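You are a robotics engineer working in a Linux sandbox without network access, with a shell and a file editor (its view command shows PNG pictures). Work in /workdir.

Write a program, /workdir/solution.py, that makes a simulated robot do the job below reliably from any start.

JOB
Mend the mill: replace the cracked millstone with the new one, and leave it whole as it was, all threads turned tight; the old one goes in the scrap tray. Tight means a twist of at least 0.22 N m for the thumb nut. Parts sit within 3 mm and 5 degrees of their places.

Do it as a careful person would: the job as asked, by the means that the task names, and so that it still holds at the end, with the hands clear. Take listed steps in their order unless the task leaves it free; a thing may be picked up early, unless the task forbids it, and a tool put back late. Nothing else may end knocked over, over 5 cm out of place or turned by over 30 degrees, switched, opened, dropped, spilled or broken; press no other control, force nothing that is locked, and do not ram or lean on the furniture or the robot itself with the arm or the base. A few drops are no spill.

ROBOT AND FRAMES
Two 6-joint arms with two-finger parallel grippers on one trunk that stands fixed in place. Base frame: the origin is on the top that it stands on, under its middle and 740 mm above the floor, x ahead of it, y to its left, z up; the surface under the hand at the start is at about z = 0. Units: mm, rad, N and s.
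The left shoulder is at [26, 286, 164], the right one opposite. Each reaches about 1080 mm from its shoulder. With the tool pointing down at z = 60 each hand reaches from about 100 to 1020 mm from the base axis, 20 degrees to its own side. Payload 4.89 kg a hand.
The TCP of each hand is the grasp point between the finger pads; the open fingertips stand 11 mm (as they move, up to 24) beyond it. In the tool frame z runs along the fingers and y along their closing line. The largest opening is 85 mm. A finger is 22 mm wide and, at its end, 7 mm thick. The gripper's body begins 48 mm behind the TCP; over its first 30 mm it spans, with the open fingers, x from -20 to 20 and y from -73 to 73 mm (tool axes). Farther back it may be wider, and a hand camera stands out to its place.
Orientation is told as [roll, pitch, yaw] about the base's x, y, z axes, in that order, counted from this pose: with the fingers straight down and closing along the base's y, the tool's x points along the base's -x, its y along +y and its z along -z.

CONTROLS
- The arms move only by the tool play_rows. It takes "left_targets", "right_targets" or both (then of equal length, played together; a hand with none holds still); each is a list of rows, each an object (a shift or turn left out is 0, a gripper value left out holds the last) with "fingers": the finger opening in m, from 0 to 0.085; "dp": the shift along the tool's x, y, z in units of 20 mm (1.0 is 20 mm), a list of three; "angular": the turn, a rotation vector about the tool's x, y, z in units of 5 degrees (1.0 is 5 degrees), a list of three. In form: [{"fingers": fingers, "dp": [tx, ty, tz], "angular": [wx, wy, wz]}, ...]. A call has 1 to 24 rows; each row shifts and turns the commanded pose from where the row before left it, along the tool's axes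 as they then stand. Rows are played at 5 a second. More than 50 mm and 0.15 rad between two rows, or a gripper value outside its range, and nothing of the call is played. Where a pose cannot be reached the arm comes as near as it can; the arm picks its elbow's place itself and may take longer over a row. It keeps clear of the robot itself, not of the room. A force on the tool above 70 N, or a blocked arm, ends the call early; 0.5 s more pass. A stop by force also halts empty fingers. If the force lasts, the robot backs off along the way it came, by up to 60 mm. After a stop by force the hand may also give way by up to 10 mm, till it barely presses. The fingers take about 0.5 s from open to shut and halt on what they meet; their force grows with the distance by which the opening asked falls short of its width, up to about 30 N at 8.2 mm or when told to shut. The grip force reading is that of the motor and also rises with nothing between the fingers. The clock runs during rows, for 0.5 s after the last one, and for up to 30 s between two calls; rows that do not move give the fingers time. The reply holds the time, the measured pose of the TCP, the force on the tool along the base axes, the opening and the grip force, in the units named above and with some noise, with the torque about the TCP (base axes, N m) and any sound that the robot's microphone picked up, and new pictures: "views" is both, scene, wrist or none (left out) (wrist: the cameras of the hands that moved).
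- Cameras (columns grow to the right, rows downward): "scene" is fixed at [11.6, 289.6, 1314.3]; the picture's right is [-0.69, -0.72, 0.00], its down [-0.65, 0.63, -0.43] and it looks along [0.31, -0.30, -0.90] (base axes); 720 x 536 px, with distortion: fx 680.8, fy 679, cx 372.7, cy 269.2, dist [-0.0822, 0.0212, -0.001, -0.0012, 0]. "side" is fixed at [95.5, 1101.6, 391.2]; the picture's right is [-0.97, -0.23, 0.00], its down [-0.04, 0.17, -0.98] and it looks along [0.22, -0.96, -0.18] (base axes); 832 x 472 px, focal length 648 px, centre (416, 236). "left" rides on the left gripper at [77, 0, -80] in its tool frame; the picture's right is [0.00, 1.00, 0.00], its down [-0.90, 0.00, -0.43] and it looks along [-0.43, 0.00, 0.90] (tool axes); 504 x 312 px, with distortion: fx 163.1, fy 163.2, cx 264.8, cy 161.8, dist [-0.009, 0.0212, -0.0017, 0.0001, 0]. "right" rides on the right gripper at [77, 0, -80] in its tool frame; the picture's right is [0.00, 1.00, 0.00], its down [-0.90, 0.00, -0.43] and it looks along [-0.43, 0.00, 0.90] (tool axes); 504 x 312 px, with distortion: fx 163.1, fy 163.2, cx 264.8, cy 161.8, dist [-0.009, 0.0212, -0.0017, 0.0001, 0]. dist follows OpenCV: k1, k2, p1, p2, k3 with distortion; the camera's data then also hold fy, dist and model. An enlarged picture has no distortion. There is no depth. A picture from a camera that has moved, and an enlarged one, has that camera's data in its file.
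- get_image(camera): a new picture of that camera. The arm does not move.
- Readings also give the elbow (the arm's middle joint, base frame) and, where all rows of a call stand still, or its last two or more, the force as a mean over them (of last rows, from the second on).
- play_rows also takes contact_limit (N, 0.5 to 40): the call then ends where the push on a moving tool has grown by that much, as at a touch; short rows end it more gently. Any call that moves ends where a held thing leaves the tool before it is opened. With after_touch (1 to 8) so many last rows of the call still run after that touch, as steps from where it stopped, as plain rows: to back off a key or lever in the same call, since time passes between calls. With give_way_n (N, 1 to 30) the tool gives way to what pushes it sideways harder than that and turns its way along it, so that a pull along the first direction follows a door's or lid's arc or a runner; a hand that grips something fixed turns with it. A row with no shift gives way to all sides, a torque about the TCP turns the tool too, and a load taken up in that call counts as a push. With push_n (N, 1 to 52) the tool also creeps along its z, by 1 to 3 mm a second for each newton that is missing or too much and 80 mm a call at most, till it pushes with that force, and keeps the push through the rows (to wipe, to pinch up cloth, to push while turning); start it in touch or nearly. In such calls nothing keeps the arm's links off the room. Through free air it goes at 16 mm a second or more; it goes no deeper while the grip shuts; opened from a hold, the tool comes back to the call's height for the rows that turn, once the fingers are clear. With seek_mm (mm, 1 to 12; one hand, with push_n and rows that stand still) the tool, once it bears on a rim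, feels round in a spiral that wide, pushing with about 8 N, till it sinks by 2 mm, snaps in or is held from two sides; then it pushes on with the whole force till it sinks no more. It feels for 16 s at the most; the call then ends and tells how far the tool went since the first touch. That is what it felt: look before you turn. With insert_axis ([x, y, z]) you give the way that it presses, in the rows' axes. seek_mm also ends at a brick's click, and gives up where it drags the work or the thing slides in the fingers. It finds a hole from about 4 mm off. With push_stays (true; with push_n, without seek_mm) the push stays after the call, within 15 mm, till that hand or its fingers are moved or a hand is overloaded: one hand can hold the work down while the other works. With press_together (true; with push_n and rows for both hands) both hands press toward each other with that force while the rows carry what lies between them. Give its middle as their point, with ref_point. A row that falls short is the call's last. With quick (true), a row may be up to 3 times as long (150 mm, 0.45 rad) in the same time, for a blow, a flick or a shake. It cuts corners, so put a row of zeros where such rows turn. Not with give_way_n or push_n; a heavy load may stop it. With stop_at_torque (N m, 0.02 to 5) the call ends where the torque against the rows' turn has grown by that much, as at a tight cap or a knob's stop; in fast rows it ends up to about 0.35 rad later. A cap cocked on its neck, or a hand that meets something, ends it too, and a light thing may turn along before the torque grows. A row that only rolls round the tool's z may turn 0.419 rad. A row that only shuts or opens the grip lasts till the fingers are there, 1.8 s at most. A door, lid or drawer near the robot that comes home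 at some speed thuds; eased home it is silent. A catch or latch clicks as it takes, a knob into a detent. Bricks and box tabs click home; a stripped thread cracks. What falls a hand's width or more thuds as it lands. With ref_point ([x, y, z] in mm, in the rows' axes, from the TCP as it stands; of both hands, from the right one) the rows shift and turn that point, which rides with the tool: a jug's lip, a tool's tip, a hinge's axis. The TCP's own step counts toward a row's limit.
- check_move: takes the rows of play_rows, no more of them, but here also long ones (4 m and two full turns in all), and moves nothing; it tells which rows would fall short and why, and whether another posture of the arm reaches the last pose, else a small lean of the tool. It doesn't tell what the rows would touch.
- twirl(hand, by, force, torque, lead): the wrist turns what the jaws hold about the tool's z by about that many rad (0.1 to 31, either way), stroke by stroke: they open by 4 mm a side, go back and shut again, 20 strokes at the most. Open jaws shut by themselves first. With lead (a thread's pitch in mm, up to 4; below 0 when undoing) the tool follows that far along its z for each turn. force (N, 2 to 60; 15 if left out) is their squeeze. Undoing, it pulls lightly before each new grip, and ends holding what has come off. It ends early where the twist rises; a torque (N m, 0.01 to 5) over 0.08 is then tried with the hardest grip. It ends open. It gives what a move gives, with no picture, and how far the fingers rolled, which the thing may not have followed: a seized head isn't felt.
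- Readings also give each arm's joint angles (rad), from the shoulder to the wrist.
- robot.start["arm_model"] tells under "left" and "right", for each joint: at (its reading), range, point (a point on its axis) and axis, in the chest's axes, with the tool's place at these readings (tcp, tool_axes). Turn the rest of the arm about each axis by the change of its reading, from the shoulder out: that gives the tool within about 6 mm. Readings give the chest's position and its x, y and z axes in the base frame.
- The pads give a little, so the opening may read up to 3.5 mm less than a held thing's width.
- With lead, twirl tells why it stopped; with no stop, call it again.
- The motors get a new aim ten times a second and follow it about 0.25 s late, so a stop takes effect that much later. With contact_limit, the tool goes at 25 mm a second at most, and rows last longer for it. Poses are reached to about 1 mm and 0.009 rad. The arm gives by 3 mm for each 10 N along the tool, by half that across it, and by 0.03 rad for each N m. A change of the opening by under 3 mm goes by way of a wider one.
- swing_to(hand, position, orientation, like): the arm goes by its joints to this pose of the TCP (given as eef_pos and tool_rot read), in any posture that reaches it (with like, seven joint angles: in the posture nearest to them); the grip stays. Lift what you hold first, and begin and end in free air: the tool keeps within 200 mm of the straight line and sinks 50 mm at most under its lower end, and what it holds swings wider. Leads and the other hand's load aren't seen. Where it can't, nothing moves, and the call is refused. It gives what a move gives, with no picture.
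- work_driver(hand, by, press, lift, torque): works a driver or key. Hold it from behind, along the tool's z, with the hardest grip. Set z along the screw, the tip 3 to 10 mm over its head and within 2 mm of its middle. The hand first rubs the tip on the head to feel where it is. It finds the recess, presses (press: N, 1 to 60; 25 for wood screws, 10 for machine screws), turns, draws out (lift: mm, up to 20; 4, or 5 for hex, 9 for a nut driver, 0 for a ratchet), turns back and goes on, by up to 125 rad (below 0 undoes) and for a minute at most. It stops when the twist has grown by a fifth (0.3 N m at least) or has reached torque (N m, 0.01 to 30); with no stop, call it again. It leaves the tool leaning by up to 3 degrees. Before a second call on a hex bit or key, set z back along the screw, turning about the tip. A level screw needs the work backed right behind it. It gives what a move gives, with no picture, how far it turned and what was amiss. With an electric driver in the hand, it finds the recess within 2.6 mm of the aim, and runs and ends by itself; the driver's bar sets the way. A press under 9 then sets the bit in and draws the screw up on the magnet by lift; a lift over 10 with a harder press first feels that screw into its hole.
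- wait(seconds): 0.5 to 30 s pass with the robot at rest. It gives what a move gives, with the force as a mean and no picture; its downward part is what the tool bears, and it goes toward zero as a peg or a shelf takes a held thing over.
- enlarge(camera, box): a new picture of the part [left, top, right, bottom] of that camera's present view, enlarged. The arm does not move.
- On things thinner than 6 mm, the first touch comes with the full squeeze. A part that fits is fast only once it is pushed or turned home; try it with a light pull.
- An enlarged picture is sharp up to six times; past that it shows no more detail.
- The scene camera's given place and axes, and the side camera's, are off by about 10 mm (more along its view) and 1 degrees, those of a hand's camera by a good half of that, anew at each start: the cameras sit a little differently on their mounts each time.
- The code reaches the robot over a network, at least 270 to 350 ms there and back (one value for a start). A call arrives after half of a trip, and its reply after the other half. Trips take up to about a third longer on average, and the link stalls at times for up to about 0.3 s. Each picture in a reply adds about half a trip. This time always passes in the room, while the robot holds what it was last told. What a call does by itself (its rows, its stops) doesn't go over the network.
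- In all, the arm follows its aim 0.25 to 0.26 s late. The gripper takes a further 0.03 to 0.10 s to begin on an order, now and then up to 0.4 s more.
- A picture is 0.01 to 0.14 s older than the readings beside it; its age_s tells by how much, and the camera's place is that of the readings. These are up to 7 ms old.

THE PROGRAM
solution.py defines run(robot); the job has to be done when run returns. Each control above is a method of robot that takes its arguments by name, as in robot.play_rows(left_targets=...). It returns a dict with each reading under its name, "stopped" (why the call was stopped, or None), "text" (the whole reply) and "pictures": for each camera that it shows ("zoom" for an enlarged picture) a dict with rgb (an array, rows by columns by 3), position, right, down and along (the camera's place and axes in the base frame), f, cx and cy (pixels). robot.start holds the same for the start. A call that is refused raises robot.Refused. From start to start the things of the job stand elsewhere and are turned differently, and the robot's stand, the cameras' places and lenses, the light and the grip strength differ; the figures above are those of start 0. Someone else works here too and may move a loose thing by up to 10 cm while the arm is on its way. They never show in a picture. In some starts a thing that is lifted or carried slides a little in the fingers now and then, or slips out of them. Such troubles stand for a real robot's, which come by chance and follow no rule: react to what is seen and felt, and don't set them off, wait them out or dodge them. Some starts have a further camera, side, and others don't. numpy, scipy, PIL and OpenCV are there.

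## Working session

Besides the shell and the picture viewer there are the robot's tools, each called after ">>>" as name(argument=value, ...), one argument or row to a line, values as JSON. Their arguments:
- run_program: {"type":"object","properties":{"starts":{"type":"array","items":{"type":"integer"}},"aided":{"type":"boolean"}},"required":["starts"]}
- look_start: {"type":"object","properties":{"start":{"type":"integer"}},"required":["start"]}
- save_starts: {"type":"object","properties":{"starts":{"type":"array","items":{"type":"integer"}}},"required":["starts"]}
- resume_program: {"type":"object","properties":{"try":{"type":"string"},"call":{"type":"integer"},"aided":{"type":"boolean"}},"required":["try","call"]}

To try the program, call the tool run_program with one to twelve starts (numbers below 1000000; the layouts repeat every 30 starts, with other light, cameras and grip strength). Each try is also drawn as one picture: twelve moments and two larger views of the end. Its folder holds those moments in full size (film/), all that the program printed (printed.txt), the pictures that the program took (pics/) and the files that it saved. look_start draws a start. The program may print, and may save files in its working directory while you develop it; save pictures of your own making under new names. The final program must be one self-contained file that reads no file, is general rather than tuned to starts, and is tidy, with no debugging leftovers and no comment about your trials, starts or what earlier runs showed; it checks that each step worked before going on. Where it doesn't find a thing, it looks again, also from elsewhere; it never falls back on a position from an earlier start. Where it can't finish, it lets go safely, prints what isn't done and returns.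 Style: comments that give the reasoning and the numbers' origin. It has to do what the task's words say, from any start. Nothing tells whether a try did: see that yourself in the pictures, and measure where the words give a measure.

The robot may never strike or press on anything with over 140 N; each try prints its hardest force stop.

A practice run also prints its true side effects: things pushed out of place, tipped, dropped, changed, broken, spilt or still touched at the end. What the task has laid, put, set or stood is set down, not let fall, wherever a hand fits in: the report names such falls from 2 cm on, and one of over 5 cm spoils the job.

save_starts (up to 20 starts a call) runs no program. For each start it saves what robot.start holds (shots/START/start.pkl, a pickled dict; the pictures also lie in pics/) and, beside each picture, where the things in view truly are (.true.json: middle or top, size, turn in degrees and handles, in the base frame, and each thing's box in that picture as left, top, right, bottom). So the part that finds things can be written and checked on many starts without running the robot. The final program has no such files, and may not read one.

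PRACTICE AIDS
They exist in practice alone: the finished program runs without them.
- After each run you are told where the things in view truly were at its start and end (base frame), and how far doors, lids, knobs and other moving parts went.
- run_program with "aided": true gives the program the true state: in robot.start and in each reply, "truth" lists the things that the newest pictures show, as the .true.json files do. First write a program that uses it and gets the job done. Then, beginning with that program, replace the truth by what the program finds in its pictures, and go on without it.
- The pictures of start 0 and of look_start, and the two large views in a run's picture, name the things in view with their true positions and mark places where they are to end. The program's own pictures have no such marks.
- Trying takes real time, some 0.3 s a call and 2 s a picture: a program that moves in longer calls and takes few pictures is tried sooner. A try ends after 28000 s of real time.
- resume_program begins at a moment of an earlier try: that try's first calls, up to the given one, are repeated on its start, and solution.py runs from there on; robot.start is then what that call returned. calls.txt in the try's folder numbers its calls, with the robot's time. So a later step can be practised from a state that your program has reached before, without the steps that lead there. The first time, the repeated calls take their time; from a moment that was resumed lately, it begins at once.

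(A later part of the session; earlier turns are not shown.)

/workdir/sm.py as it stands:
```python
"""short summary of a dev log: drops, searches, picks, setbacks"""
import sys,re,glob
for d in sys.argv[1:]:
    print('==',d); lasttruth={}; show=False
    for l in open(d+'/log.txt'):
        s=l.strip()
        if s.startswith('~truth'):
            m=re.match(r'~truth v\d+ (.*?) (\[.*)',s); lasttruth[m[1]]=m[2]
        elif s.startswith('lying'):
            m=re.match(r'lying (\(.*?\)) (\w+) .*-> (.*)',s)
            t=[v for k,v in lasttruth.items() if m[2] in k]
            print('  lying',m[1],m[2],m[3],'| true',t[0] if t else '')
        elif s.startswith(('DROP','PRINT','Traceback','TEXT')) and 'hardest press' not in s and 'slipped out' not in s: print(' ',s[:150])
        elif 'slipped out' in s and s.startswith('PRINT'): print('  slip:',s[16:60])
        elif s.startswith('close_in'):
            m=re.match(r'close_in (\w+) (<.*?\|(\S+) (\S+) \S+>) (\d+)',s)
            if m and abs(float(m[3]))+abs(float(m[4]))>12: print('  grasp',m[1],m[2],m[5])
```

```bash
cd /workdir && python3 sm.py runs/031* | cut -c1-170 | head -90
```

```text
== runs/031_start43
  grasp new <255.8 160.9 50.3|0.0 54.4 58.9> 38
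  DROP on rim [215.92  94.85  51.98] hub toward -121.0
  lying (v13 v14 v15) new (<208.6 82.1 0.9|y-174 t1> 0.87 0.74) | true [209.0, 82.0, 25.0] -82.0 0 [0.0, 50.0]
  PRINT Recovered in 46 s.
  grasp new <201.3 121.4 50.3|-0.0 54.4 77.9> 38
  DROP on rim [185.21  45.87  51.99] hub toward -102.0
  lying (v21 v22 v23) new (<162.9 -70.1 48.4|24.5 16.1 -47.8> 0.89 0.68) | true [166.0, -59.0, 26.0] 74.0 151 [-21.0, 74.0]
  grasp new <178.2 -17.9 63.7|-61.0 -0.0 -16.3> 26
  slip: recover: the new millstone slipped out of th
  lying (v26 v27 v28) new (<214.0 21.6 1.4|y55 t0> 0.78 0.76) | true [214.0, 21.0, 25.0] 55.0 0 [0.0, 50.0]
  PRINT Recovered in 123 s.
  grasp new <143.5 137.5 50.3|0.0 54.4 -97.1> 38
  DROP on rim [153.01 214.07  51.98] hub toward 83.0
  lying (v33 v34 v35) new (<145.9 166.9 1.1|y102 t0> 0.89 0.75) | true [146.0, 167.0, 25.0] 103.0 0 [0.0, 50.0]
  PRINT Recovered in 44 s.
  grasp new <265.4 -183.1 50.3|0.0 54.4 -37.4> 38
  DROP on rim [ 204.06 -136.2    51.99] hub toward 143.0
  lying (v41 v42 v43) new (<88.6 -88.3 48.4|28.5 -8.9 -111.1> 0.89 0.58) | true [98.0, -96.0, 26.0] 52.0 151 [-21.0, 74.0]
  grasp new <131.9 -120.9 64.4|60.3 -0.0 53.0> 26
  lying (v46 v47 v48) new (<196.3 -102.0 1.0|y-69 t0> 0.87 0.72) | true [196.0, -102.0, 25.0] 19.0 0 [0.0, 50.0]
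  PRINT Recovered in 110 s.
  PRINT The mill is mended.
== runs/031_start45
  grasp new <222.7 77.6 50.4|0.0 54.4 -78.3> 38
  DROP on rim [207.03 153.17  52.03] hub toward 102.0
  lying (v13 v14) new (<1.1 -86.0 48.9|y-90 t101> 0.70 0.47) | true [206.0, 172.0, 51.0] -167.0 90 [-10.0, 112.0]
  lying (v16 v17 v18) new (<412.2 28.0 136.3|y4 t26> 0.37 0.34) | true [206.0, 172.0, 51.0] -167.0 90 [-10.0, 112.0]
  lying (v19 v20 v21) new (<33.2 299.1 71.1|y-43 t76> 0.25 0.33) | true [206.0, 172.0, 51.0] -167.0 90 [-10.0, 112.0]
  lying (v22 v23 v24) new (<311.9 17.0 127.3|y175 t37> 0.40 0.37) | true [206.0, 172.0, 51.0] -167.0 90 [-10.0, 112.0]
  lying (v25 v26 v27) new (<343.2 -21.8 144.1|7.4 -0.9 86.2> 0.43 0.40) | true [206.0, 172.0, 51.0] -167.0 90 [-10.0, 112.0]
  lying (v28 v29 v30) new (<335.7 -16.6 150.5|5.2 3.4 -1.4> 0.39 0.43) | true [206.0, 172.0, 51.0] -167.0 90 [-10.0, 112.0]
  lying (v33 v34 v35) new (<557.9 27.9 60.3|y-144 t40> 0.35 0.57) | true [206.0, 172.0, 51.0] -167.0 90 [-10.0, 112.0]
  PRINT Could not recover: the new millstone is nowhere to be seen.
  lying (v41 v42 v43) new (<433.2 0.6 103.3|25.1 31.7 -47.4> 0.34 0.35) | true [206.0, 172.0, 51.0] -167.0 90 [-10.0, 112.0]
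  lying (v44 v45) new (<85.5 41.7 62.9|y-20 t89> 0.19 0.49) | true [206.0, 172.0, 51.0] -167.0 90 [-10.0, 112.0]
  lying (v46 v47 v48) new (<98.6 -9.2 95.0|y-86 t86> 0.20 0.41) | true [206.0, 172.0, 51.0] -167.0 90 [-10.0, 112.0]
  lying (v49 v50 v51) new (<439.0 28.8 182.8|-59.4 -49.5 -65.8> 0.38 0.33) | true [206.0, 172.0, 51.0] -167.0 90 [-10.0, 112.0]
  lying (v52 v53 v54) new (<318.7 69.7 41.3|47.9 4.7 -87.0> 0.35 0.36) | true [206.0, 172.0, 51.0] -167.0 90 [-10.0, 112.0]
  lying (v55 v56 v57) new (<35.2 295.7 77.7|y136 t76> 0.22 0.35) | true [206.0, 172.0, 51.0] -167.0 90 [-10.0, 112.0]
  lying (v60 v61 v62) new (<559.9 14.1 58.6|y-34 t46> 0.33 0.63) | true [206.0, 172.0, 51.0] -167.0 90 [-10.0, 112.0]
  PRINT Could not recover: the new millstone is nowhere to be seen.
  lying (v68 v69) new (<80.6 -0.6 51.4|y56 t27> 0.17 0.42) | true [206.0, 172.0, 51.0] -167.0 90 [-10.0, 112.0]
  lying (v70 v71 v72) new (<96.9 -9.3 93.5|y89 t86> 0.27 0.44) | true [206.0, 172.0, 51.0] -167.0 90 [-10.0, 112.0]
  lying (v73 v74 v75) new (<415.9 -7.3 121.3|y129 t25> 0.34 0.35) | true [206.0, 172.0, 51.0] -167.0 90 [-10.0, 112.0]
  TEXT right hand out of reach, approached as far as the arm can: row 11 (row 11: the arm would meet the other arm; short by 5.0 mm and 0.0 rad)
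  PRINT Could not recover: the arm cannot reach that far.
  TEXT right hand out of reach, approached as far as the arm can: row 3 (row 3: the arm would meet the other arm; short by 6.0 mm and 0.0 rad)
  PRINT Could not recover: the new millstone is nowhere to be seen.
  TEXT right hand out of reach, approached as far as the arm can: row 1 (row 1: the arm would meet the other arm; short by 8.0 mm and 0.0 rad)
  PRINT Could not recover: the new millstone is nowhere to be seen.
  TEXT right hand out of reach, approached as far as the arm can: row 1 (row 1: the arm would meet the other arm; short by 8.0 mm and 0.0 rad)
  PRINT Could not recover: the new millstone is nowhere to be seen.
  TEXT right hand out of reach, approached as far as the arm can: row 1 (row 1: the arm would meet the other arm; short by 8.0 mm and 0.0 rad)
  PRINT Could not recover: the new millstone is nowhere to be seen.
  TEXT right hand out of reach, approached as far as the arm can: row 1 (row 1: the arm would meet the other arm; short by 8.0 mm and 0.0 rad)
  PRINT Could not recover: the new millstone is nowhere to be seen.
  TEXT right hand out of reach, approached as far as the arm can: row 1 (row 1: the arm would meet the other arm; short by 8.0 mm and 0.0 rad)
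  PRINT Could not recover: the new millstone is nowhere to be seen.
  TEXT right hand out of reach, approached as far as the arm can: row 1 (row 1: the arm would meet the other arm; short by 8.0 mm and 0.0 rad)
  PRINT Could not recover: the new millstone is nowhere to be seen.
  TEXT right hand out of reach, approached as far as the arm can: row 1 (row 1: the arm would meet the other arm; short by 9.0 mm and 0.0 rad)
  PRINT Stopped: ten tries failed. Not done: take off the thumb nut, take off the crank, put the cracked millstone in the scrap tray, fit the new millst
  TEXT right hand out of reach, approached as far as the arm can: row 1 (row 1: the arm would meet the other arm; short by 21.0 mm and 0.0 rad)
```

```bash
cd /workdir && ls && cat mk.sh && wc -l p1.py p2.py p3.py && cat p1.py
```

```text
__pycache__
bak
chaos.py
chk.py
dev.py
ed.py
exp.py
flip.py
lib0.py
lib1.py
mk.sh
mont.py
over.py
p1.py
p2.py
p3.py
per0.py
pics
runs
shots
sm.py
solution.py
st.py
start0
t0.py
t1.py
t10.py
t11.py
t12.py
t13.py
t14.py
t15.py
t16.py
t17.py
t2.py
t3.py
t4.py
t5.py
t6.py
t7.py
t8.out
t8.py
t9.py
v
vw.py
#!/bin/sh
cd /workdir
if [ "$1" = final ]; then cat p1.py p2.py p3.py > solution.py
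elif [ "$1" = chaos ]; then (cat p1.py p2.py p3.py dev.py; echo "CHAOS = $2"; cat chaos.py) > solution.py
else cat p1.py p2.py p3.py dev.py > solution.py; fi
python3 -m py_compile solution.py
  592 p1.py
  196 p2.py
  793 p3.py
 1581 total
"""Mend the mill: swap the cracked millstone for the new one.

The right hand does the work and its camera does the looking. In the order of the leaflet the
thumb nut, the crank and the cracked stone come off; the new stone, the crank and the nut go on.

Units are mm, rad, N and N m. A pose is a 4 x 4 matrix in the base frame. A part's own frame has
its origin where its hole meets its underside, z up along the hole, x along the crank's arm.
"""
from contextlib import suppress
from dataclasses import dataclass, replace
from itertools import product
from typing import Callable

import cv2
import numpy as np
from scipy.ndimage import map_coordinates
from scipy.optimize import least_squares
from scipy.spatial.transform import Rotation

UP = np.array([0.0, 0.0, 1.0])
QUARTER = np.pi / 2


# ---------------------------------------------------------------- geometry

def pose(position=(0, 0, 0), yaw=0.0):
    result = np.eye(4)
    result[:3, :3] = Rotation.from_rotvec(yaw * UP).as_matrix()
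    result[:3, 3] = position
    return result


def motion(six):
    """The pose of a shift (first three numbers) and a rotation vector (last three)."""
    result = pose(six[:3])
    result[:3, :3] = Rotation.from_rotvec(six[3:]).as_matrix()
    return result


def moves_about(point, rotations):
    """A stack of poses that turn about this point."""
    result = np.tile(np.eye(4), (len(rotations), 1, 1))
    result[:, :3, :3], result[:, :3, 3] = rotations.as_matrix(), point - rotations.apply(point)
    return result


def six_of(frame):
    return np.r_[frame[:3, 3], Rotation.from_matrix(frame[:3, :3]).as_rotvec()]


def place(frame, points):
    return points @ frame[:3, :3].T + frame[:3, 3]


def columns_at(frame, columns):
    """Like `place`, for rows that end in a radius."""
    return np.c_[place(frame, columns[:, :3]), columns[:, 3]]


def shifted(frame, by):
    return pose(by) @ frame


def raised(frame, by):
    return shifted(frame, by * UP)


def yaw_of(frame):
    return np.arctan2(frame[1, 0], frame[0, 0])


def tilt_of(frame):
    return np.arccos(np.clip(frame[2, 2], -1, 1))


def unit(vectors):
    return vectors / np.linalg.norm(vectors, axis=-1, keepdims=True).clip(1e-9)


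def apart(a, b):
    """The level distance between two poses."""
    return np.linalg.norm(a[:2, 3] - b[:2, 3])


def wrap(angle, period=2 * np.pi):
    return (angle + period / 2) % period - period / 2


def grid(xs, ys, z=0.0):
    return np.stack(np.meshgrid(xs, ys, [z], indexing="ij"), -1).reshape(-1, 3)


# The tool's axes with the fingers straight down and no yaw; the camera is then on the -x side.
FINGERS_DOWN = np.diag([-1.0, 1.0, -1.0, 1.0])


def hand_at(position, yaw):
    return pose(position, yaw) @ FINGERS_DOWN


# ---------------------------------------------------------------- the parts
# An outline is an array of rows (point on an edge, normal of the wall there). Below z = 3 the wall
# meets the underside, elsewhere a face that looks up. The wall of a hole has `outward` = -1.

def circle(radius, z, count=36, outward=1):
    angle = np.arange(count) * 2 * np.pi / count
    normal = np.stack([np.cos(angle), np.sin(angle), 0 * angle], -1)
    return np.hstack([radius * normal + z * UP, outward * normal])


def line(x0, x1, y, z, count):
    """An edge along x."""
    return np.array([[x, y, z, 0, np.sign(y), 0] for x in np.linspace(x0, x1, count)])


def fourfold(outline):
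    turns = [pose(yaw=k * QUARTER) for k in range(4)]
    return np.vstack([np.hstack([place(t, outline[:, :3]), place(t, outline[:, 3:])]) for t in turns])


def square(half, z, count=8, outward=1):
    return fourfold(line(-0.8 * half, 0.8 * half, half, z, count)) * (1, 1, 1, outward, outward, 1)


def rings(z, *radii):
    return np.vstack([circle(radius, z, 16)[:, :3] for radius in radii])


def ramp(value, low, high):
    return np.clip((value - low) / (high - low), 0, 1)


# Colours are counted with the grey table as (1, 1, 1). Each test gives 0 to 1. Its two limits lie
# between the part's own value and that of the nearest look-alike, both named beside it.

def share(rgb, weights):
    return rgb @ np.array(weights, np.float32) / (rgb.sum(-1) + 0.2)


def brass(rgb):
    return ramp(np.minimum(share(rgb, (1, 0, -1)), share(rgb, (0, 1, -1))), 0.15, 0.25)  # 0.33; wood 0.15


def green(rgb):
    return ramp(np.minimum(share(rgb, (-1, 1, 0)), share(rgb, (0, 1, -1))), 0.02, 0.07)  # 0.12; table 0


def red(rgb):
    return ramp(share(rgb, (1, -2, 1)), 0.12, 0.22)  # 0.3; the mill's wooden base 0.09


def cream(rgb):
    return 1 - ramp(share(rgb, (1, 0, -1)), 0.08, 0.14)  # 0.04; the brown stone 0.16


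def brown(rgb):
    return ramp(share(rgb, (1, 0, -1)), 0.07, 0.13) * (1 - red(rgb)) * (1 - brass(rgb))


def lightness(rgb):
    """Logarithmic, so that a stone's ring beats its iron hub (4 to 1) alike in sun and shade."""
    return np.log(rgb.mean(-1) + 0.05) / np.log(3)


def pale(rgb):
    return ramp(lightness(rgb), -0.6, 0.5)  # the stones 0.1 and 0.45; the mill's base -0.5


def iron(rgb):
    return 1 - ramp(lightness(rgb), -0.7, -0.2)  # -0.9; table 0


def tan(rgb):
    return ramp(brown(rgb) * pale(rgb), 0, 0.5)  # the brown stone and the crank's handle 0.45


def chalky(rgb):
    return cream(rgb) * pale(rgb)


@dataclass(eq=False)
class Part:
    name: str
    colour: Callable
    face: np.ndarray      # points that show the part, however it is turned about its hole
    ground: np.ndarray    # points that show its hole or what lies round it
    outline: np.ndarray
    period: float         # the turn after which it looks the same; 0 for a round part
    radius: float         # how far it extends from its hole
    columns: np.ndarray   # its bulk, as rows (middle of the top, radius)
    marks: np.ndarray = None  # edges that tell its turn
    lobes: np.ndarray = None  # points that have its colour only at the right turn
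    stony: bool = False       # told from its ground by lightness rather than by colour
    tone: Callable = None     # what tells it from any background, where its colour alone does not
    hull: np.ndarray = None   # the upper and lower edges of its coloured body
    stalk: tuple = None       # the round piece that tells up from down: (axis points, radius, colour)
    hold: tuple = None        # the proper grip: (x, height of the fingertips, width)
    round_hold: tuple = None  # the same on a round piece, which the fingers can take from any side
    weight: float = 0.0

    @property
    def top(self):
        return self.face[0, 2]

    @property
    def middle(self):
        return (self.hull[:, :3].min(0) + self.hull[:, :3].max(0)) / 2

    @property
    def turns(self):
        """The turns about its hole that leave it looking the same."""
        return np.arange(0, 2 * np.pi - 0.01, self.period or QUARTER / 2)


# The sizes are measured on the parts. Each hold leaves the fingertips 2 to 3 mm above whatever
# lies under the gripped faces.
NUT = Part("thumb nut", brass, rings(16, 9, 13), rings(16, 27),
           np.vstack([circle(16.5, 16, 48), circle(5.8, 16, 24, -1), circle(16.7, 0, 40)]),
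           period=0, radius=17, columns=np.array([[0, 0, 16, 17]]),
           hull=np.vstack([circle(16.7, z, 24) for z in (0, 16)]),
           hold=(0, 2.5, 34), round_hold=(0, 2.5, 34), weight=1.1)
TURNED_OVER = motion([0, 0, NUT.top, np.pi, 0, 0])  # the nut looks the same like this
HUB = np.vstack([square(19.9, 11.6), square(11.6, 11.6, outward=-1),
                 line(25, 62, 13, 10, 8), line(25, 62, -13, 10, 8)])
CRANK = Part("crank", green, rings(12, 17.5, 19), rings(12, 3, 38),
             np.vstack([HUB, square(20, 0.5), square(11.5, 2, outward=-1)]),
             period=2 * np.pi, radius=94,
             columns=np.array([[0, 0, 12, 25], [32, 0, 10, 14], [54, 0, 10, 14], [80, 0, 58, 13]]),
             marks=HUB, lobes=grid(np.linspace(26, 60, 6), (-8, 0, 8), 11),
             hull=np.vstack([square(half, z, 3, way) for half, way in ((20, 1), (11.5, -1)) for z in (0, 12)]
                            + [line(26, 88, y, z, 6) for y in (-13, 13) for z in (0, 10)]),
             stalk=(np.linspace((80, 0, 20), (80, 0, 52), 5), 11, tan),
             hold=(0, 1, 40), round_hold=(80, 24, 24), weight=1.7)
STONE = dict(face=rings(26, 38, 47), ground=rings(26, 8, 20, 72),
             outline=np.vstack([circle(52, 25.5, 48), circle(33, 26, 36, -1), circle(5.5, 50, 16, -1),
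                                square(9.5, 50, 5)]),
             period=QUARTER, radius=52, columns=np.array([[0, 0, 26, 52], [0, 0, 50, 19]]),
             marks=np.vstack([square(9.5, 50), square(11, 48.5)]), stony=True,
             hull=np.vstack([circle(r, z, 20, way) for r, way in ((52, 1), (33, -1)) for z in (0, 26)]),
             stalk=(np.linspace((0, 0, 28), (0, 0, 36), 3), 19, iron),
             hold=(0, 40.5, 22), round_hold=(0, 28, 38), weight=5.4)
UNDERSIDE = np.vstack([circle(52, 0.5, 48), circle(30, 0, 36, -1), circle(19, 0, 36), circle(8, 0, 16, -1)])
OLD_STONE = Part("cracked millstone", brown, tone=tan, **STONE)
NEW_STONE = Part("new millstone", cream, tone=chalky, **STONE)
TRAY_RIM = fourfold(line(-70, 70, 76, 25, 12))[:, :3]
TRAY = Part("scrap tray", red, rings(25, 68, 77), rings(25, 112, 120),
            np.vstack([square(77.7, 25, 14), square(80.3, 23, 14)]),
            period=QUARTER, radius=110, columns=np.insert(TRAY_RIM, 3, 7, axis=1),
            marks=square(80, 25, 14), lobes=TRAY_RIM)

TIP = 23  # how far the nearly shut fingertips stand beyond the TCP


def grip_on(hold, yaw=0.0, pitch=0.0):
    """The tool's pose in the part's frame.

    Pitched, a pad (22 mm wide) keeps its lower corner at the hold's height and its far corner
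    4 mm inside the piece, so that it stays off the table when the piece lies on its side.
    """
    x, z, width = hold
    sine = abs(np.sin(pitch))
    beyond = np.sign(pitch) * min(8 * sine, width / 2 - 4 - 11 * abs(np.cos(pitch)))
    tips = pose((x, 0, z), yaw) @ motion([beyond, 0, 11 * sine, 0, -pitch, 0])
    return tips @ hand_at(TIP * UP, 0)


# The last resort for a fallen crank: its arm, from the underside or either edge, as (grip, width).
ARM_GRIPS = [(motion([40, 0, 5, roll, 0, 0]) @ hand_at((TIP - 3) * UP, yaw), width)
             for roll, width in ((np.pi, 26), (QUARTER, 10), (-QUARTER, 10)) for yaw in (0, np.pi)]
# And for a stone: across its ring, which is 26 mm thick, from its +x side, 20 mm deep.
RING_GRIPS = [motion([0, 0, 13, 0, QUARTER, 0]) @ hand_at((32 + TIP) * UP, yaw) for yaw in (QUARTER, -QUARTER)]


# ---------------------------------------------------------------- seeing

class Eye:
    """The hand camera: its pose in the tool frame, its lens, and the colour that grey has in it."""

    def __init__(self, picture, tool):
        camera = pose(picture["position"])
        camera[:3, :3] = np.stack([picture["right"], picture["down"], picture["along"]], 1)
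        self.mount = np.linalg.inv(tool) @ camera
        self.focal = picture["f"]
        self.centre = np.array([picture["cx"], picture["cy"]])
        self.size = np.array(picture["rgb"].shape[1::-1])
        self.grey = np.full(3, 110.0)

    def box(self, tool, points):
        """The part of the camera's picture that holds these points, or None if it has none."""
        local = place(np.linalg.inv(tool @ self.mount), points)
        pixels = local[:, :2] / np.maximum(local[:, 2:], 1) * self.focal + self.centre
        low, high = np.clip(pixels.min(0), 0, self.size), np.clip(pixels.max(0), 0, self.size)
        if (high - low).min() < 8:
            return None
        return [int(value) for value in np.r_[low, high]]


class View:
    """An enlarged (and so undistorted) picture, with the hand's pose and opening at the time."""

    def __init__(self, picture, eye, tool, gap, load=()):
        self.eye, self.tool, self.gap = eye, tool, gap
        self.load = load  # the columns of a held part, in the tool frame; it hides what lies behind
        self.rgb = cv2.GaussianBlur(picture["rgb"].astype(np.float32), (0, 0), 0.8)
        self.focal = picture["f"]
        self.centre = np.array([picture["cx"], picture["cy"]])
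        self.tested = {}

    @property
    def camera(self):
        return self.tool @ self.eye.mount

    def project(self, points, camera=None):
        local = place(np.linalg.inv(self.camera if camera is None else camera), points)
        return local[..., :2] / np.maximum(local[..., 2:], 1) * self.focal + self.centre

    def sees(self, points):
        """Which points lie in the picture and not behind the gripper."""
        pixels = self.project(points)
        inside = ((pixels > 2) & (pixels < np.array(self.rgb.shape[1::-1]) - 3)).all(-1)
        lens = self.eye.mount[:3, 3]
        ray = place(np.linalg.inv(self.tool), points) - lens
        # Follow each ray through the slab that the 22 mm wide fingers fill.
        for x in (12, 0, -12):
            part = (x - lens[0]) / np.minimum(ray[..., 0], -1e-6)
            y, z = abs(lens[1] + part * ray[..., 1]), lens[2] + part * ray[..., 2]
            outer = self.gap / 2 + np.where(z > -6, 11, 32)
            inside &= ~((part < 1) & ((z < -30) | ((z < 25) & (y > self.gap / 2 - 1.5) & (y < outer))))
        for x, y, top, radius in self.load:
            for z in (top, top + 26):
                crossing = lens + ray * ((z - lens[2]) / np.maximum(ray[..., 2], 1e-6))[..., None]
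                inside &= np.linalg.norm(crossing[..., :2] - (x, y), axis=-1) > radius + 4
        return inside

    def edges(self, outline, frames):
        """The outline at each of these poses: its points, the directions across it as the lens
        sees it (outward where it bounds the part), and how far wall and face turn to the lens."""
        frames = np.array(frames)
        turns = frames[:, :3, :3].swapaxes(1, 2)
        points = outline[:, :3] @ turns + frames[:, None, :3, 3]
        walls = outline[:, 3:] @ turns
        faces = np.where(outline[:, 2:3] > 3, 1, -1) * frames[:, None, :3, 2]
        to_lens = unit(self.camera[:3, 3] - points)
        wall, face = (walls * to_lens).sum(-1), (faces * to_lens).sum(-1)
        across = unit(face[..., None] * walls - wall[..., None] * faces) * np.sign(face)[..., None]
        return points, across, wall, face

    def outline_at(self, outline, frames):
        """The outline's points and directions across at each of these poses, and which show."""
        points, across, wall, face = self.edges(outline, frames)
        return points, across, self.sees(points) & ((wall > 0.2) | (face > 0))

    def image(self, test):
        """The picture as a colour test sees it."""
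        if test not in self.tested:
            self.tested[test] = test(self.rgb / self.eye.grey)
        return self.tested[test]

    def sample(self, image, points):
        pixels = self.project(points)
        return map_coordinates(image, [pixels[..., 1], pixels[..., 0]], order=1, mode="nearest")

    def colours(self, points):
        return np.stack([self.sample(self.rgb[..., k], points) for k in range(3)], -1) / self.eye.grey

    def likeness(self, part, places):
        """How much the colours round each place look like the part lying there; nan if unseen."""
        def mean(test, points):
            points = places[:, None] + points
            seen = self.sees(points)
            total = (self.sample(self.image(test), points) * seen).sum(1)
            return np.where(seen.mean(1) > 0.4, total / np.maximum(seen.sum(1), 1), np.nan)

        face = mean(part.colour, part.face)
        if part.stony:
            return face * (mean(lightness, part.face) - mean(lightness, part.ground))
        return face - mean(part.colour, part.ground)

    def contrast(self, points, normals, half):
        """The step in colour across an edge; the root evens out light and dark surfaces."""
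        inner, outer = (np.sqrt(self.colours(points + side * half * normals)) for side in (-1, 1))
        return np.linalg.norm(outer - inner, axis=-1)

    def grain(self, frame):
        """The length that one pixel covers at this pose."""
        return np.linalg.norm(frame[:3, 3] - self.camera[:3, 3]) / self.focal


def best_places(scores, places, count):
    """The `count` best distinct places by the scores of some views, as (score, place), best first.

    The worst view counts. A picture of a part on the leaflet is not at the part's height, so it
    falls on different places from different viewpoints and drops out.
    """
    score = np.nan_to_num(np.fmin.reduce(scores), nan=-9)
    found = []
    for _ in range(count):
        best = score.argmax()
        found.append((score[best], places[best]))
        score[np.linalg.norm(places - places[best], axis=1) < 40] = -9
    return found


def edge_score(view, outline, frames, half):
    """The mean contrast along the outline at each pose. The cap keeps glints from ruling."""
    points, normals, seen = view.outline_at(outline, frames)
    step = 0.3 * np.tanh(view.contrast(points, normals, half) / 0.3)
    return (step * seen).sum(1) / np.maximum(seen.sum(1), 0.3 * len(outline))


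def best_of(view, outline, frames, half):
    return frames[edge_score(view, outline, frames, half).argmax()]


def fit(views, outline, start, slack, reaches=(2.5, 1.5, 1.0, 0.7)):
    """Draw the outline onto the edges in the pictures.

    `slack` says how far the pose may be off, along and about the part's axes. Returns the pose
    and the share of the visible outline that has an edge within half a millimetre or a pixel.
    """
    slack = np.array(slack, float)
    six = np.zeros(6)
    for reach in reaches:
        frame, matches = start @ motion(six), []
        for view in views:
            points, normals, seen = view.outline_at(outline, [frame])
            rows, points, normals = outline[seen[0]], points[seen], normals[seen]
            tangents = np.cross(UP, rows[:, 3:]) @ frame[:3, :3].T
            grain = view.grain(frame)
            offsets = np.linspace(-1.5, 1.5, 31) * max(reach, 2 * grain)
            probes = points[:, None] + offsets[:, None] * normals[:, None]
            step = np.mean([view.contrast(probes + k * grain * tangents[:, None], normals[:, None], grain)
                            for k in (-1.5, 0, 1.5)], axis=0)
            # Only true peaks count; of those, the near and the strong.
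            peaks = (step >= np.roll(step, 1, 1)) & (step >= np.roll(step, -1, 1))
            peaks[:, [0, -1]] = False
            merit = peaks * np.sqrt(step) * np.exp(-(1.5 * offsets / offsets[-1]) ** 2)
            index = np.arange(len(rows)), merit.argmax(1)
            weight = ramp(step[index], 0.01, 0.06) * peaks[index]
            target = view.project(probes[index])
            across = (view.project(probes[index] + tangents) - target)[:, ::-1] * (1, -1)
            across *= grain / np.linalg.norm(across, axis=1, keepdims=True).clip(1e-6)
            matches.append((view, rows[:, :3], target, across, weight, max(0.5, grain)))

        def misses(trial):
            moved = start @ motion(trial)
            return [((view.project(place(moved, points)) - target) * across).sum(1)
                    for view, points, target, across, _, _ in matches]

        def residuals(trial):
            # A Cauchy loss, written out so that the slack terms stay plain squares.
            parts = [match[4] * np.sign(miss) * np.sqrt(np.log1p((2 * miss / match[5]) ** 2))
                     for miss, match in zip(misses(trial), matches)]
            return np.concatenate(parts + [trial / slack])

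        six = least_squares(residuals, six, x_scale=slack, max_nfev=30).x
    hits = np.concatenate([(abs(miss) < match[5]) & (match[4] > 0.3) for miss, match in zip(misses(six), matches)])
    return start @ motion(six), hits.sum() / max(len(hits), 0.3 * len(outline))


LEVEL = (5, 5, 0.05, 0.001, 0.001, 0.1)   # slack of a part that lies flat at a known height
FREE = (5, 5, 5, 0.1, 0.1, 0.1)           # of one that may lean
GRIPPED = (4, 0.3, 4, 0.01, 0.1, 0.01)    # of one between the pads: it slides and swings along them


def near(frame, reach, step):
    span = np.arange(-reach, reach + step / 2, step)
    return frame[:3, 3] + grid(span, span)


def pinpoint(view, part, guess, reach, slack=LEVEL):
    """The part's pose within `reach` of the guess: by colour first, then by its edges.

    Returns the pose, its likeness in colour and the share of its outline that was found.
    """
    places = near(guess, reach, 1.5)
    likeness, middle = best_places([view.likeness(part, places)], places, 1)[0]
    frame = pose(middle, yaw_of(guess))
    for spread, step in ((8, 1.0), (4, 0.5)):
        half = max(step, view.grain(frame))
        if part.period:
            frame = best_turn(view, part, frame, 2 * half)
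        frame = best_of(view, part.outline, [pose(p, yaw_of(frame)) for p in near(frame, spread, step)], half)
    if part.period:
        frame = best_turn(view, part, frame, half)
    frame, found = fit([view], part.outline, frame, slack)
    return frame, likeness, found


def best_turn(view, part, frame, half):
    """The part's turn about its hole. A true edge has contrast across it and none along it."""
    frames = [frame @ pose(yaw=yaw) for yaw in np.arange(0, part.period, 0.03)]
    along = np.hstack([part.marks[:, :3], np.cross(UP, part.marks[:, 3:])])
    score = edge_score(view, part.marks, frames, half) - edge_score(view, along, frames, half)
    if part.lobes is not None:
        points = np.array([place(frame, part.lobes) for frame in frames])
        seen = view.sees(points)
        score += 0.2 * (part.colour(view.colours(points)) * seen).sum(1) / (seen.sum(1) + 1)
    return frames[score.argmax()]


def shape_score(view, part, frames, half):
    """How well the part's silhouette at each pose parts its colour from what lies behind it."""
    tone = view.image(part.tone or part.colour)
    points, across, wall, face = view.edges(part.hull, frames)
    hole = (part.hull[:, :2] * part.hull[:, 3:5]).sum(1) < 0
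    bounds = (wall * face < 0) & ~(hole & (face < 0))
    seen = view.sees(points)
    inner, outer = (view.sample(tone, points + side * half * across) for side in (-1, 1))
    score = ((1.3 * inner - outer) * bounds * seen).sum(1) / np.maximum(bounds.sum(1), 1)
    if part.stalk:
        axis, radius, colour = part.stalk
        points = axis @ frames[:, :3, :3].swapaxes(1, 2) + frames[:, None, :3, 3]
        across = unit(np.cross(frames[:, None, :3, 2], view.camera[:3, 3] - points))
        for way in (across, -across):
            inner, outer = (view.sample(view.image(colour), points + (radius + side * half) * way)
                            for side in (-1, 1))
            score += 0.2 * (1.3 * inner - outer).mean(1)
    return score


def climb(views, part, frames, steps):
    """Many poses climb the silhouette's score side by side; the worse half drops out at each step."""
    random, size = np.random.default_rng(0), min(part.radius, 50)

    def scores(frames, half):
        return sum(shape_score(view, part, frames, half) for view in views)

    for step in steps:
        half, count = np.clip(step, 1.5, 6), len(frames)
        score = scores(frames, half)
        for _ in range(8):
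            trials = np.tile(frames, (max(1, 256 // count), 1, 1))
            noise = random.normal(size=(len(trials), 6)) * step * random.random((len(trials), 1))
            trials = trials @ moves_about(part.middle, Rotation.from_rotvec(noise[:, 3:] / size * 1.5))
            trials[:, :3, 3] += noise[:, :3]
            frames, score = np.vstack([frames, trials]), np.r_[score, scores(trials, half)]
            best = score.reshape(-1, count).argmax(0) * count + np.arange(count)
            frames, score = frames[best], score[best]
        frames = frames[np.argsort(-score)[:count // 2]]
    return frames


def lying(views, part, spot):
    """The pose of a part that lies anyhow near this point, and the share of its outline found."""
    random, size = np.random.default_rng(0), min(part.radius, 50)
    frames = moves_about(np.zeros(3), Rotation.from_quat(random.normal(size=(1024, 4))))
    # The point may be the part's middle or lie anywhere out to its edges.
    anchors = part.middle + (random.choice(part.hull[:, :3], 1024) - part.middle) * random.random((1024, 1))
    frames[:, :3, 3] = spot - (frames[:, :3, :3] @ anchors[..., None])[..., 0] + random.normal(0, size / 6, (1024, 3))
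    frames = climb(views, part, frames, np.geomspace(size / 4, 2, 6))
    # From above, a pose looks much like itself turned over, or mirrored in a level plane.
    mirrored = np.diag([1, 1, -1, 1]) @ frames @ np.diag([1, -1, 1, 1])
    mirrored[:, 2, 3] += 2 * (frames @ np.r_[part.middle, 1])[:, 2]
    flips = moves_about(part.middle, Rotation.from_quat(np.eye(4)))
    frames = (np.vstack([frames, mirrored])[:, None] @ flips).reshape(-1, 4, 4)

    def rated(outline, start):
        frame, found = fit(views, outline, start, FREE)
        scores = [shape_score(view, part, frame[None], 1.5) + 3 * edge_score(view, outline, [frame], 0.7)
                  for view in views]
        return np.mean(scores) + found, frame, found

    fits = []
    for frame in climb(views, part, frames, np.geomspace(size / 8, 0.7, 4)):
        # The nut's two faces are alike, and so are a stone's in silhouette, unless it stands on edge.
        if part is not CRANK and tilt_of(frame) > (2.0 if part.stony else QUARTER):
            frame = frame @ flips[0]
        if part.stony:
            frame, _ = fit(views, part.hull, frame, FREE, (2.5, 1.5))
            if tilt_of(frame) < 1.1:
                fits.append(rated(UNDERSIDE, frame @ flips[0]))
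            frame = best_turn(min(views, key=lambda view: view.tool[:3, 2] @ frame[:3, 2]), part, frame, 1.0)
        fits.append(rated(np.vstack([part.outline, part.hull]), frame))
    return max(fits, key=lambda result: result[0])[1:]


def in_hand(view, part, guess):
    """The held part's pose in the tool frame, and the share of its outline that was found.

    Between the pads it can only slide along them and swing about their closing line. A swing
    looks much like a slide, so each swing gets its own fit and the sharpest outline wins.
    """
    pivot = pose((part.hold[1] + 5) * UP)
    slides = np.arange(-10, 10.1, 1.0)
    fits = []
    for swing in np.arange(-0.24, 0.25, 0.06):
        frames = [view.tool @ guess @ pivot @ motion([x, 0, z, 0, swing, 0]) @ np.linalg.inv(pivot)
                  for x in slides for z in slides]
        fits.append(fit([view], part.outline, best_of(view, part.outline, frames, 1.0), GRIPPED, (1.5, 1.0, 0.7)))
    frame, found = fits[edge_score(view, part.outline, [frame for frame, _ in fits], 0.5).argmax()]
    return np.linalg.inv(view.tool) @ frame, found
```

```bash
cd /workdir && cat p2.py
```

```text
# ---------------------------------------------------------------- moving

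PLAY = 15                # by how much the open fingers are wider than a part
WRIST = slice(-4, None)  # the balls of the hand's bulk that lie behind its force sensor


class Setback(Exception):
    """A step went wrong in a way that another try may mend."""


class Slip(Setback):
    def __init__(self, part):
        super().__init__(f"the {part.name} slipped out of the fingers")
        self.part = part


class NoGrip(Setback):
    def __init__(self, part):
        super().__init__(f"the {part.name} lies where the fingers cannot take it")


class Stuck(Exception):
    """The job cannot go on."""


class Hand:
    """One arm. Its rows count from the commanded pose, which is therefore kept here as `aim`."""

    def __init__(self, robot, side):
        self.robot, self.side = robot, side
        self.reply = robot.start
        self.aim = self.pose
        self.base = np.array(robot.start["arm_model"][side]["point"][0][:2])
        self.held = None  # the part between the fingers
        self.width = 0.0  # and its width there

    def read(self, name):
        return np.array(self.reply[f"{self.side}_{name}"])

    @property
    def pose(self):
        result = pose(self.read("eef_pos"))
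        result[:3, :3] = Rotation.from_euler("xyz", self.read("tool_rot")).as_matrix()
        return result @ FINGERS_DOWN

    @property
    def gap(self):
        return float(self.read("finger_gap"))

    @property
    def wrist(self):
        return self.read("joint angles")[6]

    def yaw_for(self, position, wrist=0.0):
        """The hand's yaw at this position with the wrist at that angle.

        The arm's plane passes 134 mm beside the TCP, so it trails the bearing from the base.
        """
        dx, dy = position[:2] - self.base
        return np.arctan2(dy, dx) - np.arcsin(min(1, 134 / np.hypot(dx, dy))) - wrist

    def bulk(self, tool, gap):
        """The hand as balls (middle, radius), from the fingertips to the forearm's end.

        By the arm's model the last link ends 242 mm behind the TCP. From there the wrist goes
        100 mm on at right angles within the arm's plane, then 127 mm out to the right.
        """
        finger = np.array([[-7, gap / 2 + 4, TIP - 4, 4], [7, gap / 2 + 4, TIP - 4, 4],
                           [0, gap / 2 + 8, 0, 12], [0, 0.3 * gap + 25, -35, 20]])
        body = [[0, 0, -90, 45], [77, 0, -90, 35], [0, 0, -170, 50], [0, 0, -242, 60]]
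        balls = columns_at(tool, np.vstack([finger, finger * (1, -1, 1, 1), body]))
        left = pose(yaw=self.yaw_for(balls[-1]))[:3, 1]
        bend = balls[-1, :3] + 100 * unit(np.cross(left, tool[:3, 2]))
        return np.vstack([balls, np.r_[bend, 70], np.r_[bend - 127 * left, 75]])

    def path(self, start, goal, step, turn):
        """Poses on the straight way to the goal, turning so that the wrist keeps off its stops."""
        yaws = [self.yaw_for(end[:3, 3]) + wrap(yaw_of(end @ FINGERS_DOWN) - self.yaw_for(end[:3, 3]))
                for end in (start, goal)]
        spin, shift = yaws[1] - yaws[0], goal[:3, 3] - start[:3, 3]
        lean = Rotation.from_matrix((pose(yaw=-spin) @ goal)[:3, :3] @ start[:3, :3].T).as_rotvec()
        count = int(max(np.linalg.norm(shift) / step, (abs(spin) + np.linalg.norm(lean)) / turn)) + 1
        poses = []
        for k in np.arange(1, count + 1) / count:
            frame = pose(yaw=k * spin) @ motion(np.r_[0, 0, 0, k * lean]) @ start
            frame[:3, 3] = start[:3, 3] + k * shift
            poses.append(frame)
        return poses

    def rows(self, poses):
        """In the robot's units of 20 mm and 5 degrees."""
        steps = [np.linalg.inv(a) @ b for a, b in zip([self.aim] + poses, poses)]
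        return [{"dp": (step[:3, 3] / 20).tolist(),
                 "angular": (Rotation.from_matrix(step[:3, :3]).as_rotvec(degrees=True) / 5).tolist()}
                for step in steps]

    def reaches(self, *goals):
        poses = []
        for goal in goals:
            poses += self.path(poses[-1] if poses else self.aim, goal, 150, 0.7)
        reply = self.robot.check_move(**{f"{self.side}_targets": self.rows(poses)[:24]})
        return "fall short" not in reply["text"]

    def follow(self, poses, fingers=None, **limit):
        """Play the poses. True if the limit on force or twist ended the move early."""
        for first in range(0, len(poses), 24):
            batch = poses[first:first + 24]
            rows, start = self.rows(batch), self.aim
            if fingers is not None:
                rows[0]["fingers"] = fingers / 1000
            self.reply = self.robot.play_rows(**{f"{self.side}_targets": rows}, **limit)
            stopped, short = self.reply["stopped"], "out of reach" in self.reply["text"]
            if not stopped and not short:
                self.aim = batch[-1]
            elif "row's line" in (stopped or ""):
                self.aim = self.nearest_on([start] + batch)
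            else:
                self.aim = self.pose
            # The pads give by up to 3.5 mm; a gap well below that is an empty hand.
            if self.held and (self.gap < self.width - 8 or "left the tool" in (stopped or "")):
                lost, self.held = self.held, None
                raise Slip(lost)
            if stopped and not limit:
                raise Setback(f"the arm was stopped ({stopped})")
            if stopped:
                return True
            if short:
                raise Setback("the arm cannot reach that far")
        return False

    def nearest_on(self, poses):
        """The pose on this way that the hand has come to; a turn counts by the fingers' travel."""
        fine = [a @ motion(k * six_of(np.linalg.inv(a) @ b))
                for a, b in zip(poses, poses[1:]) for k in np.linspace(0, 1, 40)]
        back = np.linalg.inv(self.pose)
        return min(fine, key=lambda frame: np.linalg.norm(six_of(back @ frame) * (1, 1, 1, 50, 50, 50)))

    def move(self, goal, step=40, fingers=None):
        """A row may hold 50 mm and 0.15 rad."""
        self.follow(self.path(self.aim, goal, step, 0.14), fingers)

    def rise_to(self, height):
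        """Straight up; at the edge of the arm's reach, up and toward its base."""
        goal = raised(self.aim, max(0, height - self.aim[2, 3]))
        if not self.reaches(goal):
            goal = shifted(goal, 60 * unit(np.r_[self.base - goal[:2, 3], 0]))
        self.move(goal, step=25)

    def withdraw(self):
        """Draw the fingers back along their length, as far as the arm can."""
        with suppress(Setback):
            self.move(self.aim @ pose(-25 * UP), step=10)

    def feel(self, by, step=5, limit=5, along=UP):
        """Go up or down by so much, ready to stop at a touch. True if something was met.

        The stop comes 0.25 s late and the arm gives 3 N for each mm, so short rows touch gently.
        """
        return self.follow(self.path(self.aim, shifted(self.aim, by * along), step, 0.14), contact_limit=limit)

    def roll(self, angle, rise=0.0, rate=0.41, **limit):
        """Turn about the fingers' own axis, anticlockwise from above; such a row may hold 0.419 rad."""
        count = int(abs(angle) / rate) + 1
        poses = [self.aim @ pose(-k * rise * UP, -k * angle) for k in np.arange(1, count + 1) / count]
        return self.follow(poses, **limit)

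    def settle(self, goal, within=0.8):
        """Go there exactly: the arm stops up to 3 mm short, but its reading is good to 0.1 mm."""
        self.move(goal, step=20)
        for _ in range(3):
            miss = six_of(np.linalg.inv(self.pose) @ goal)
            if np.linalg.norm(miss * (1, 1, 0.3, 50, 50, 20)) < within:
                break
            self.move(self.aim @ motion(0.8 * miss))

    def rest(self):
        """Stand still; returns the mean force on the tool."""
        self.follow([self.aim] * 3)
        return self.read("mean force")

    def open(self, width):
        """Open the fingers round something of this width."""
        self.held = None
        self.follow([self.aim], fingers=width + PLAY)

    def grip(self, part, width):
        """Meet the part softly, at a third of the full squeeze, and only then shut."""
        self.follow([self.aim], fingers=width - 3)
        self.follow([self.aim], fingers=0)
        gap = self.gap
        if not -4.5 < gap - width < 3:
            self.open(width)
            raise Setback(f"the fingers shut to {gap:.0f} mm, which is not the {part.name}")
        self.held, self.width = part, width
```

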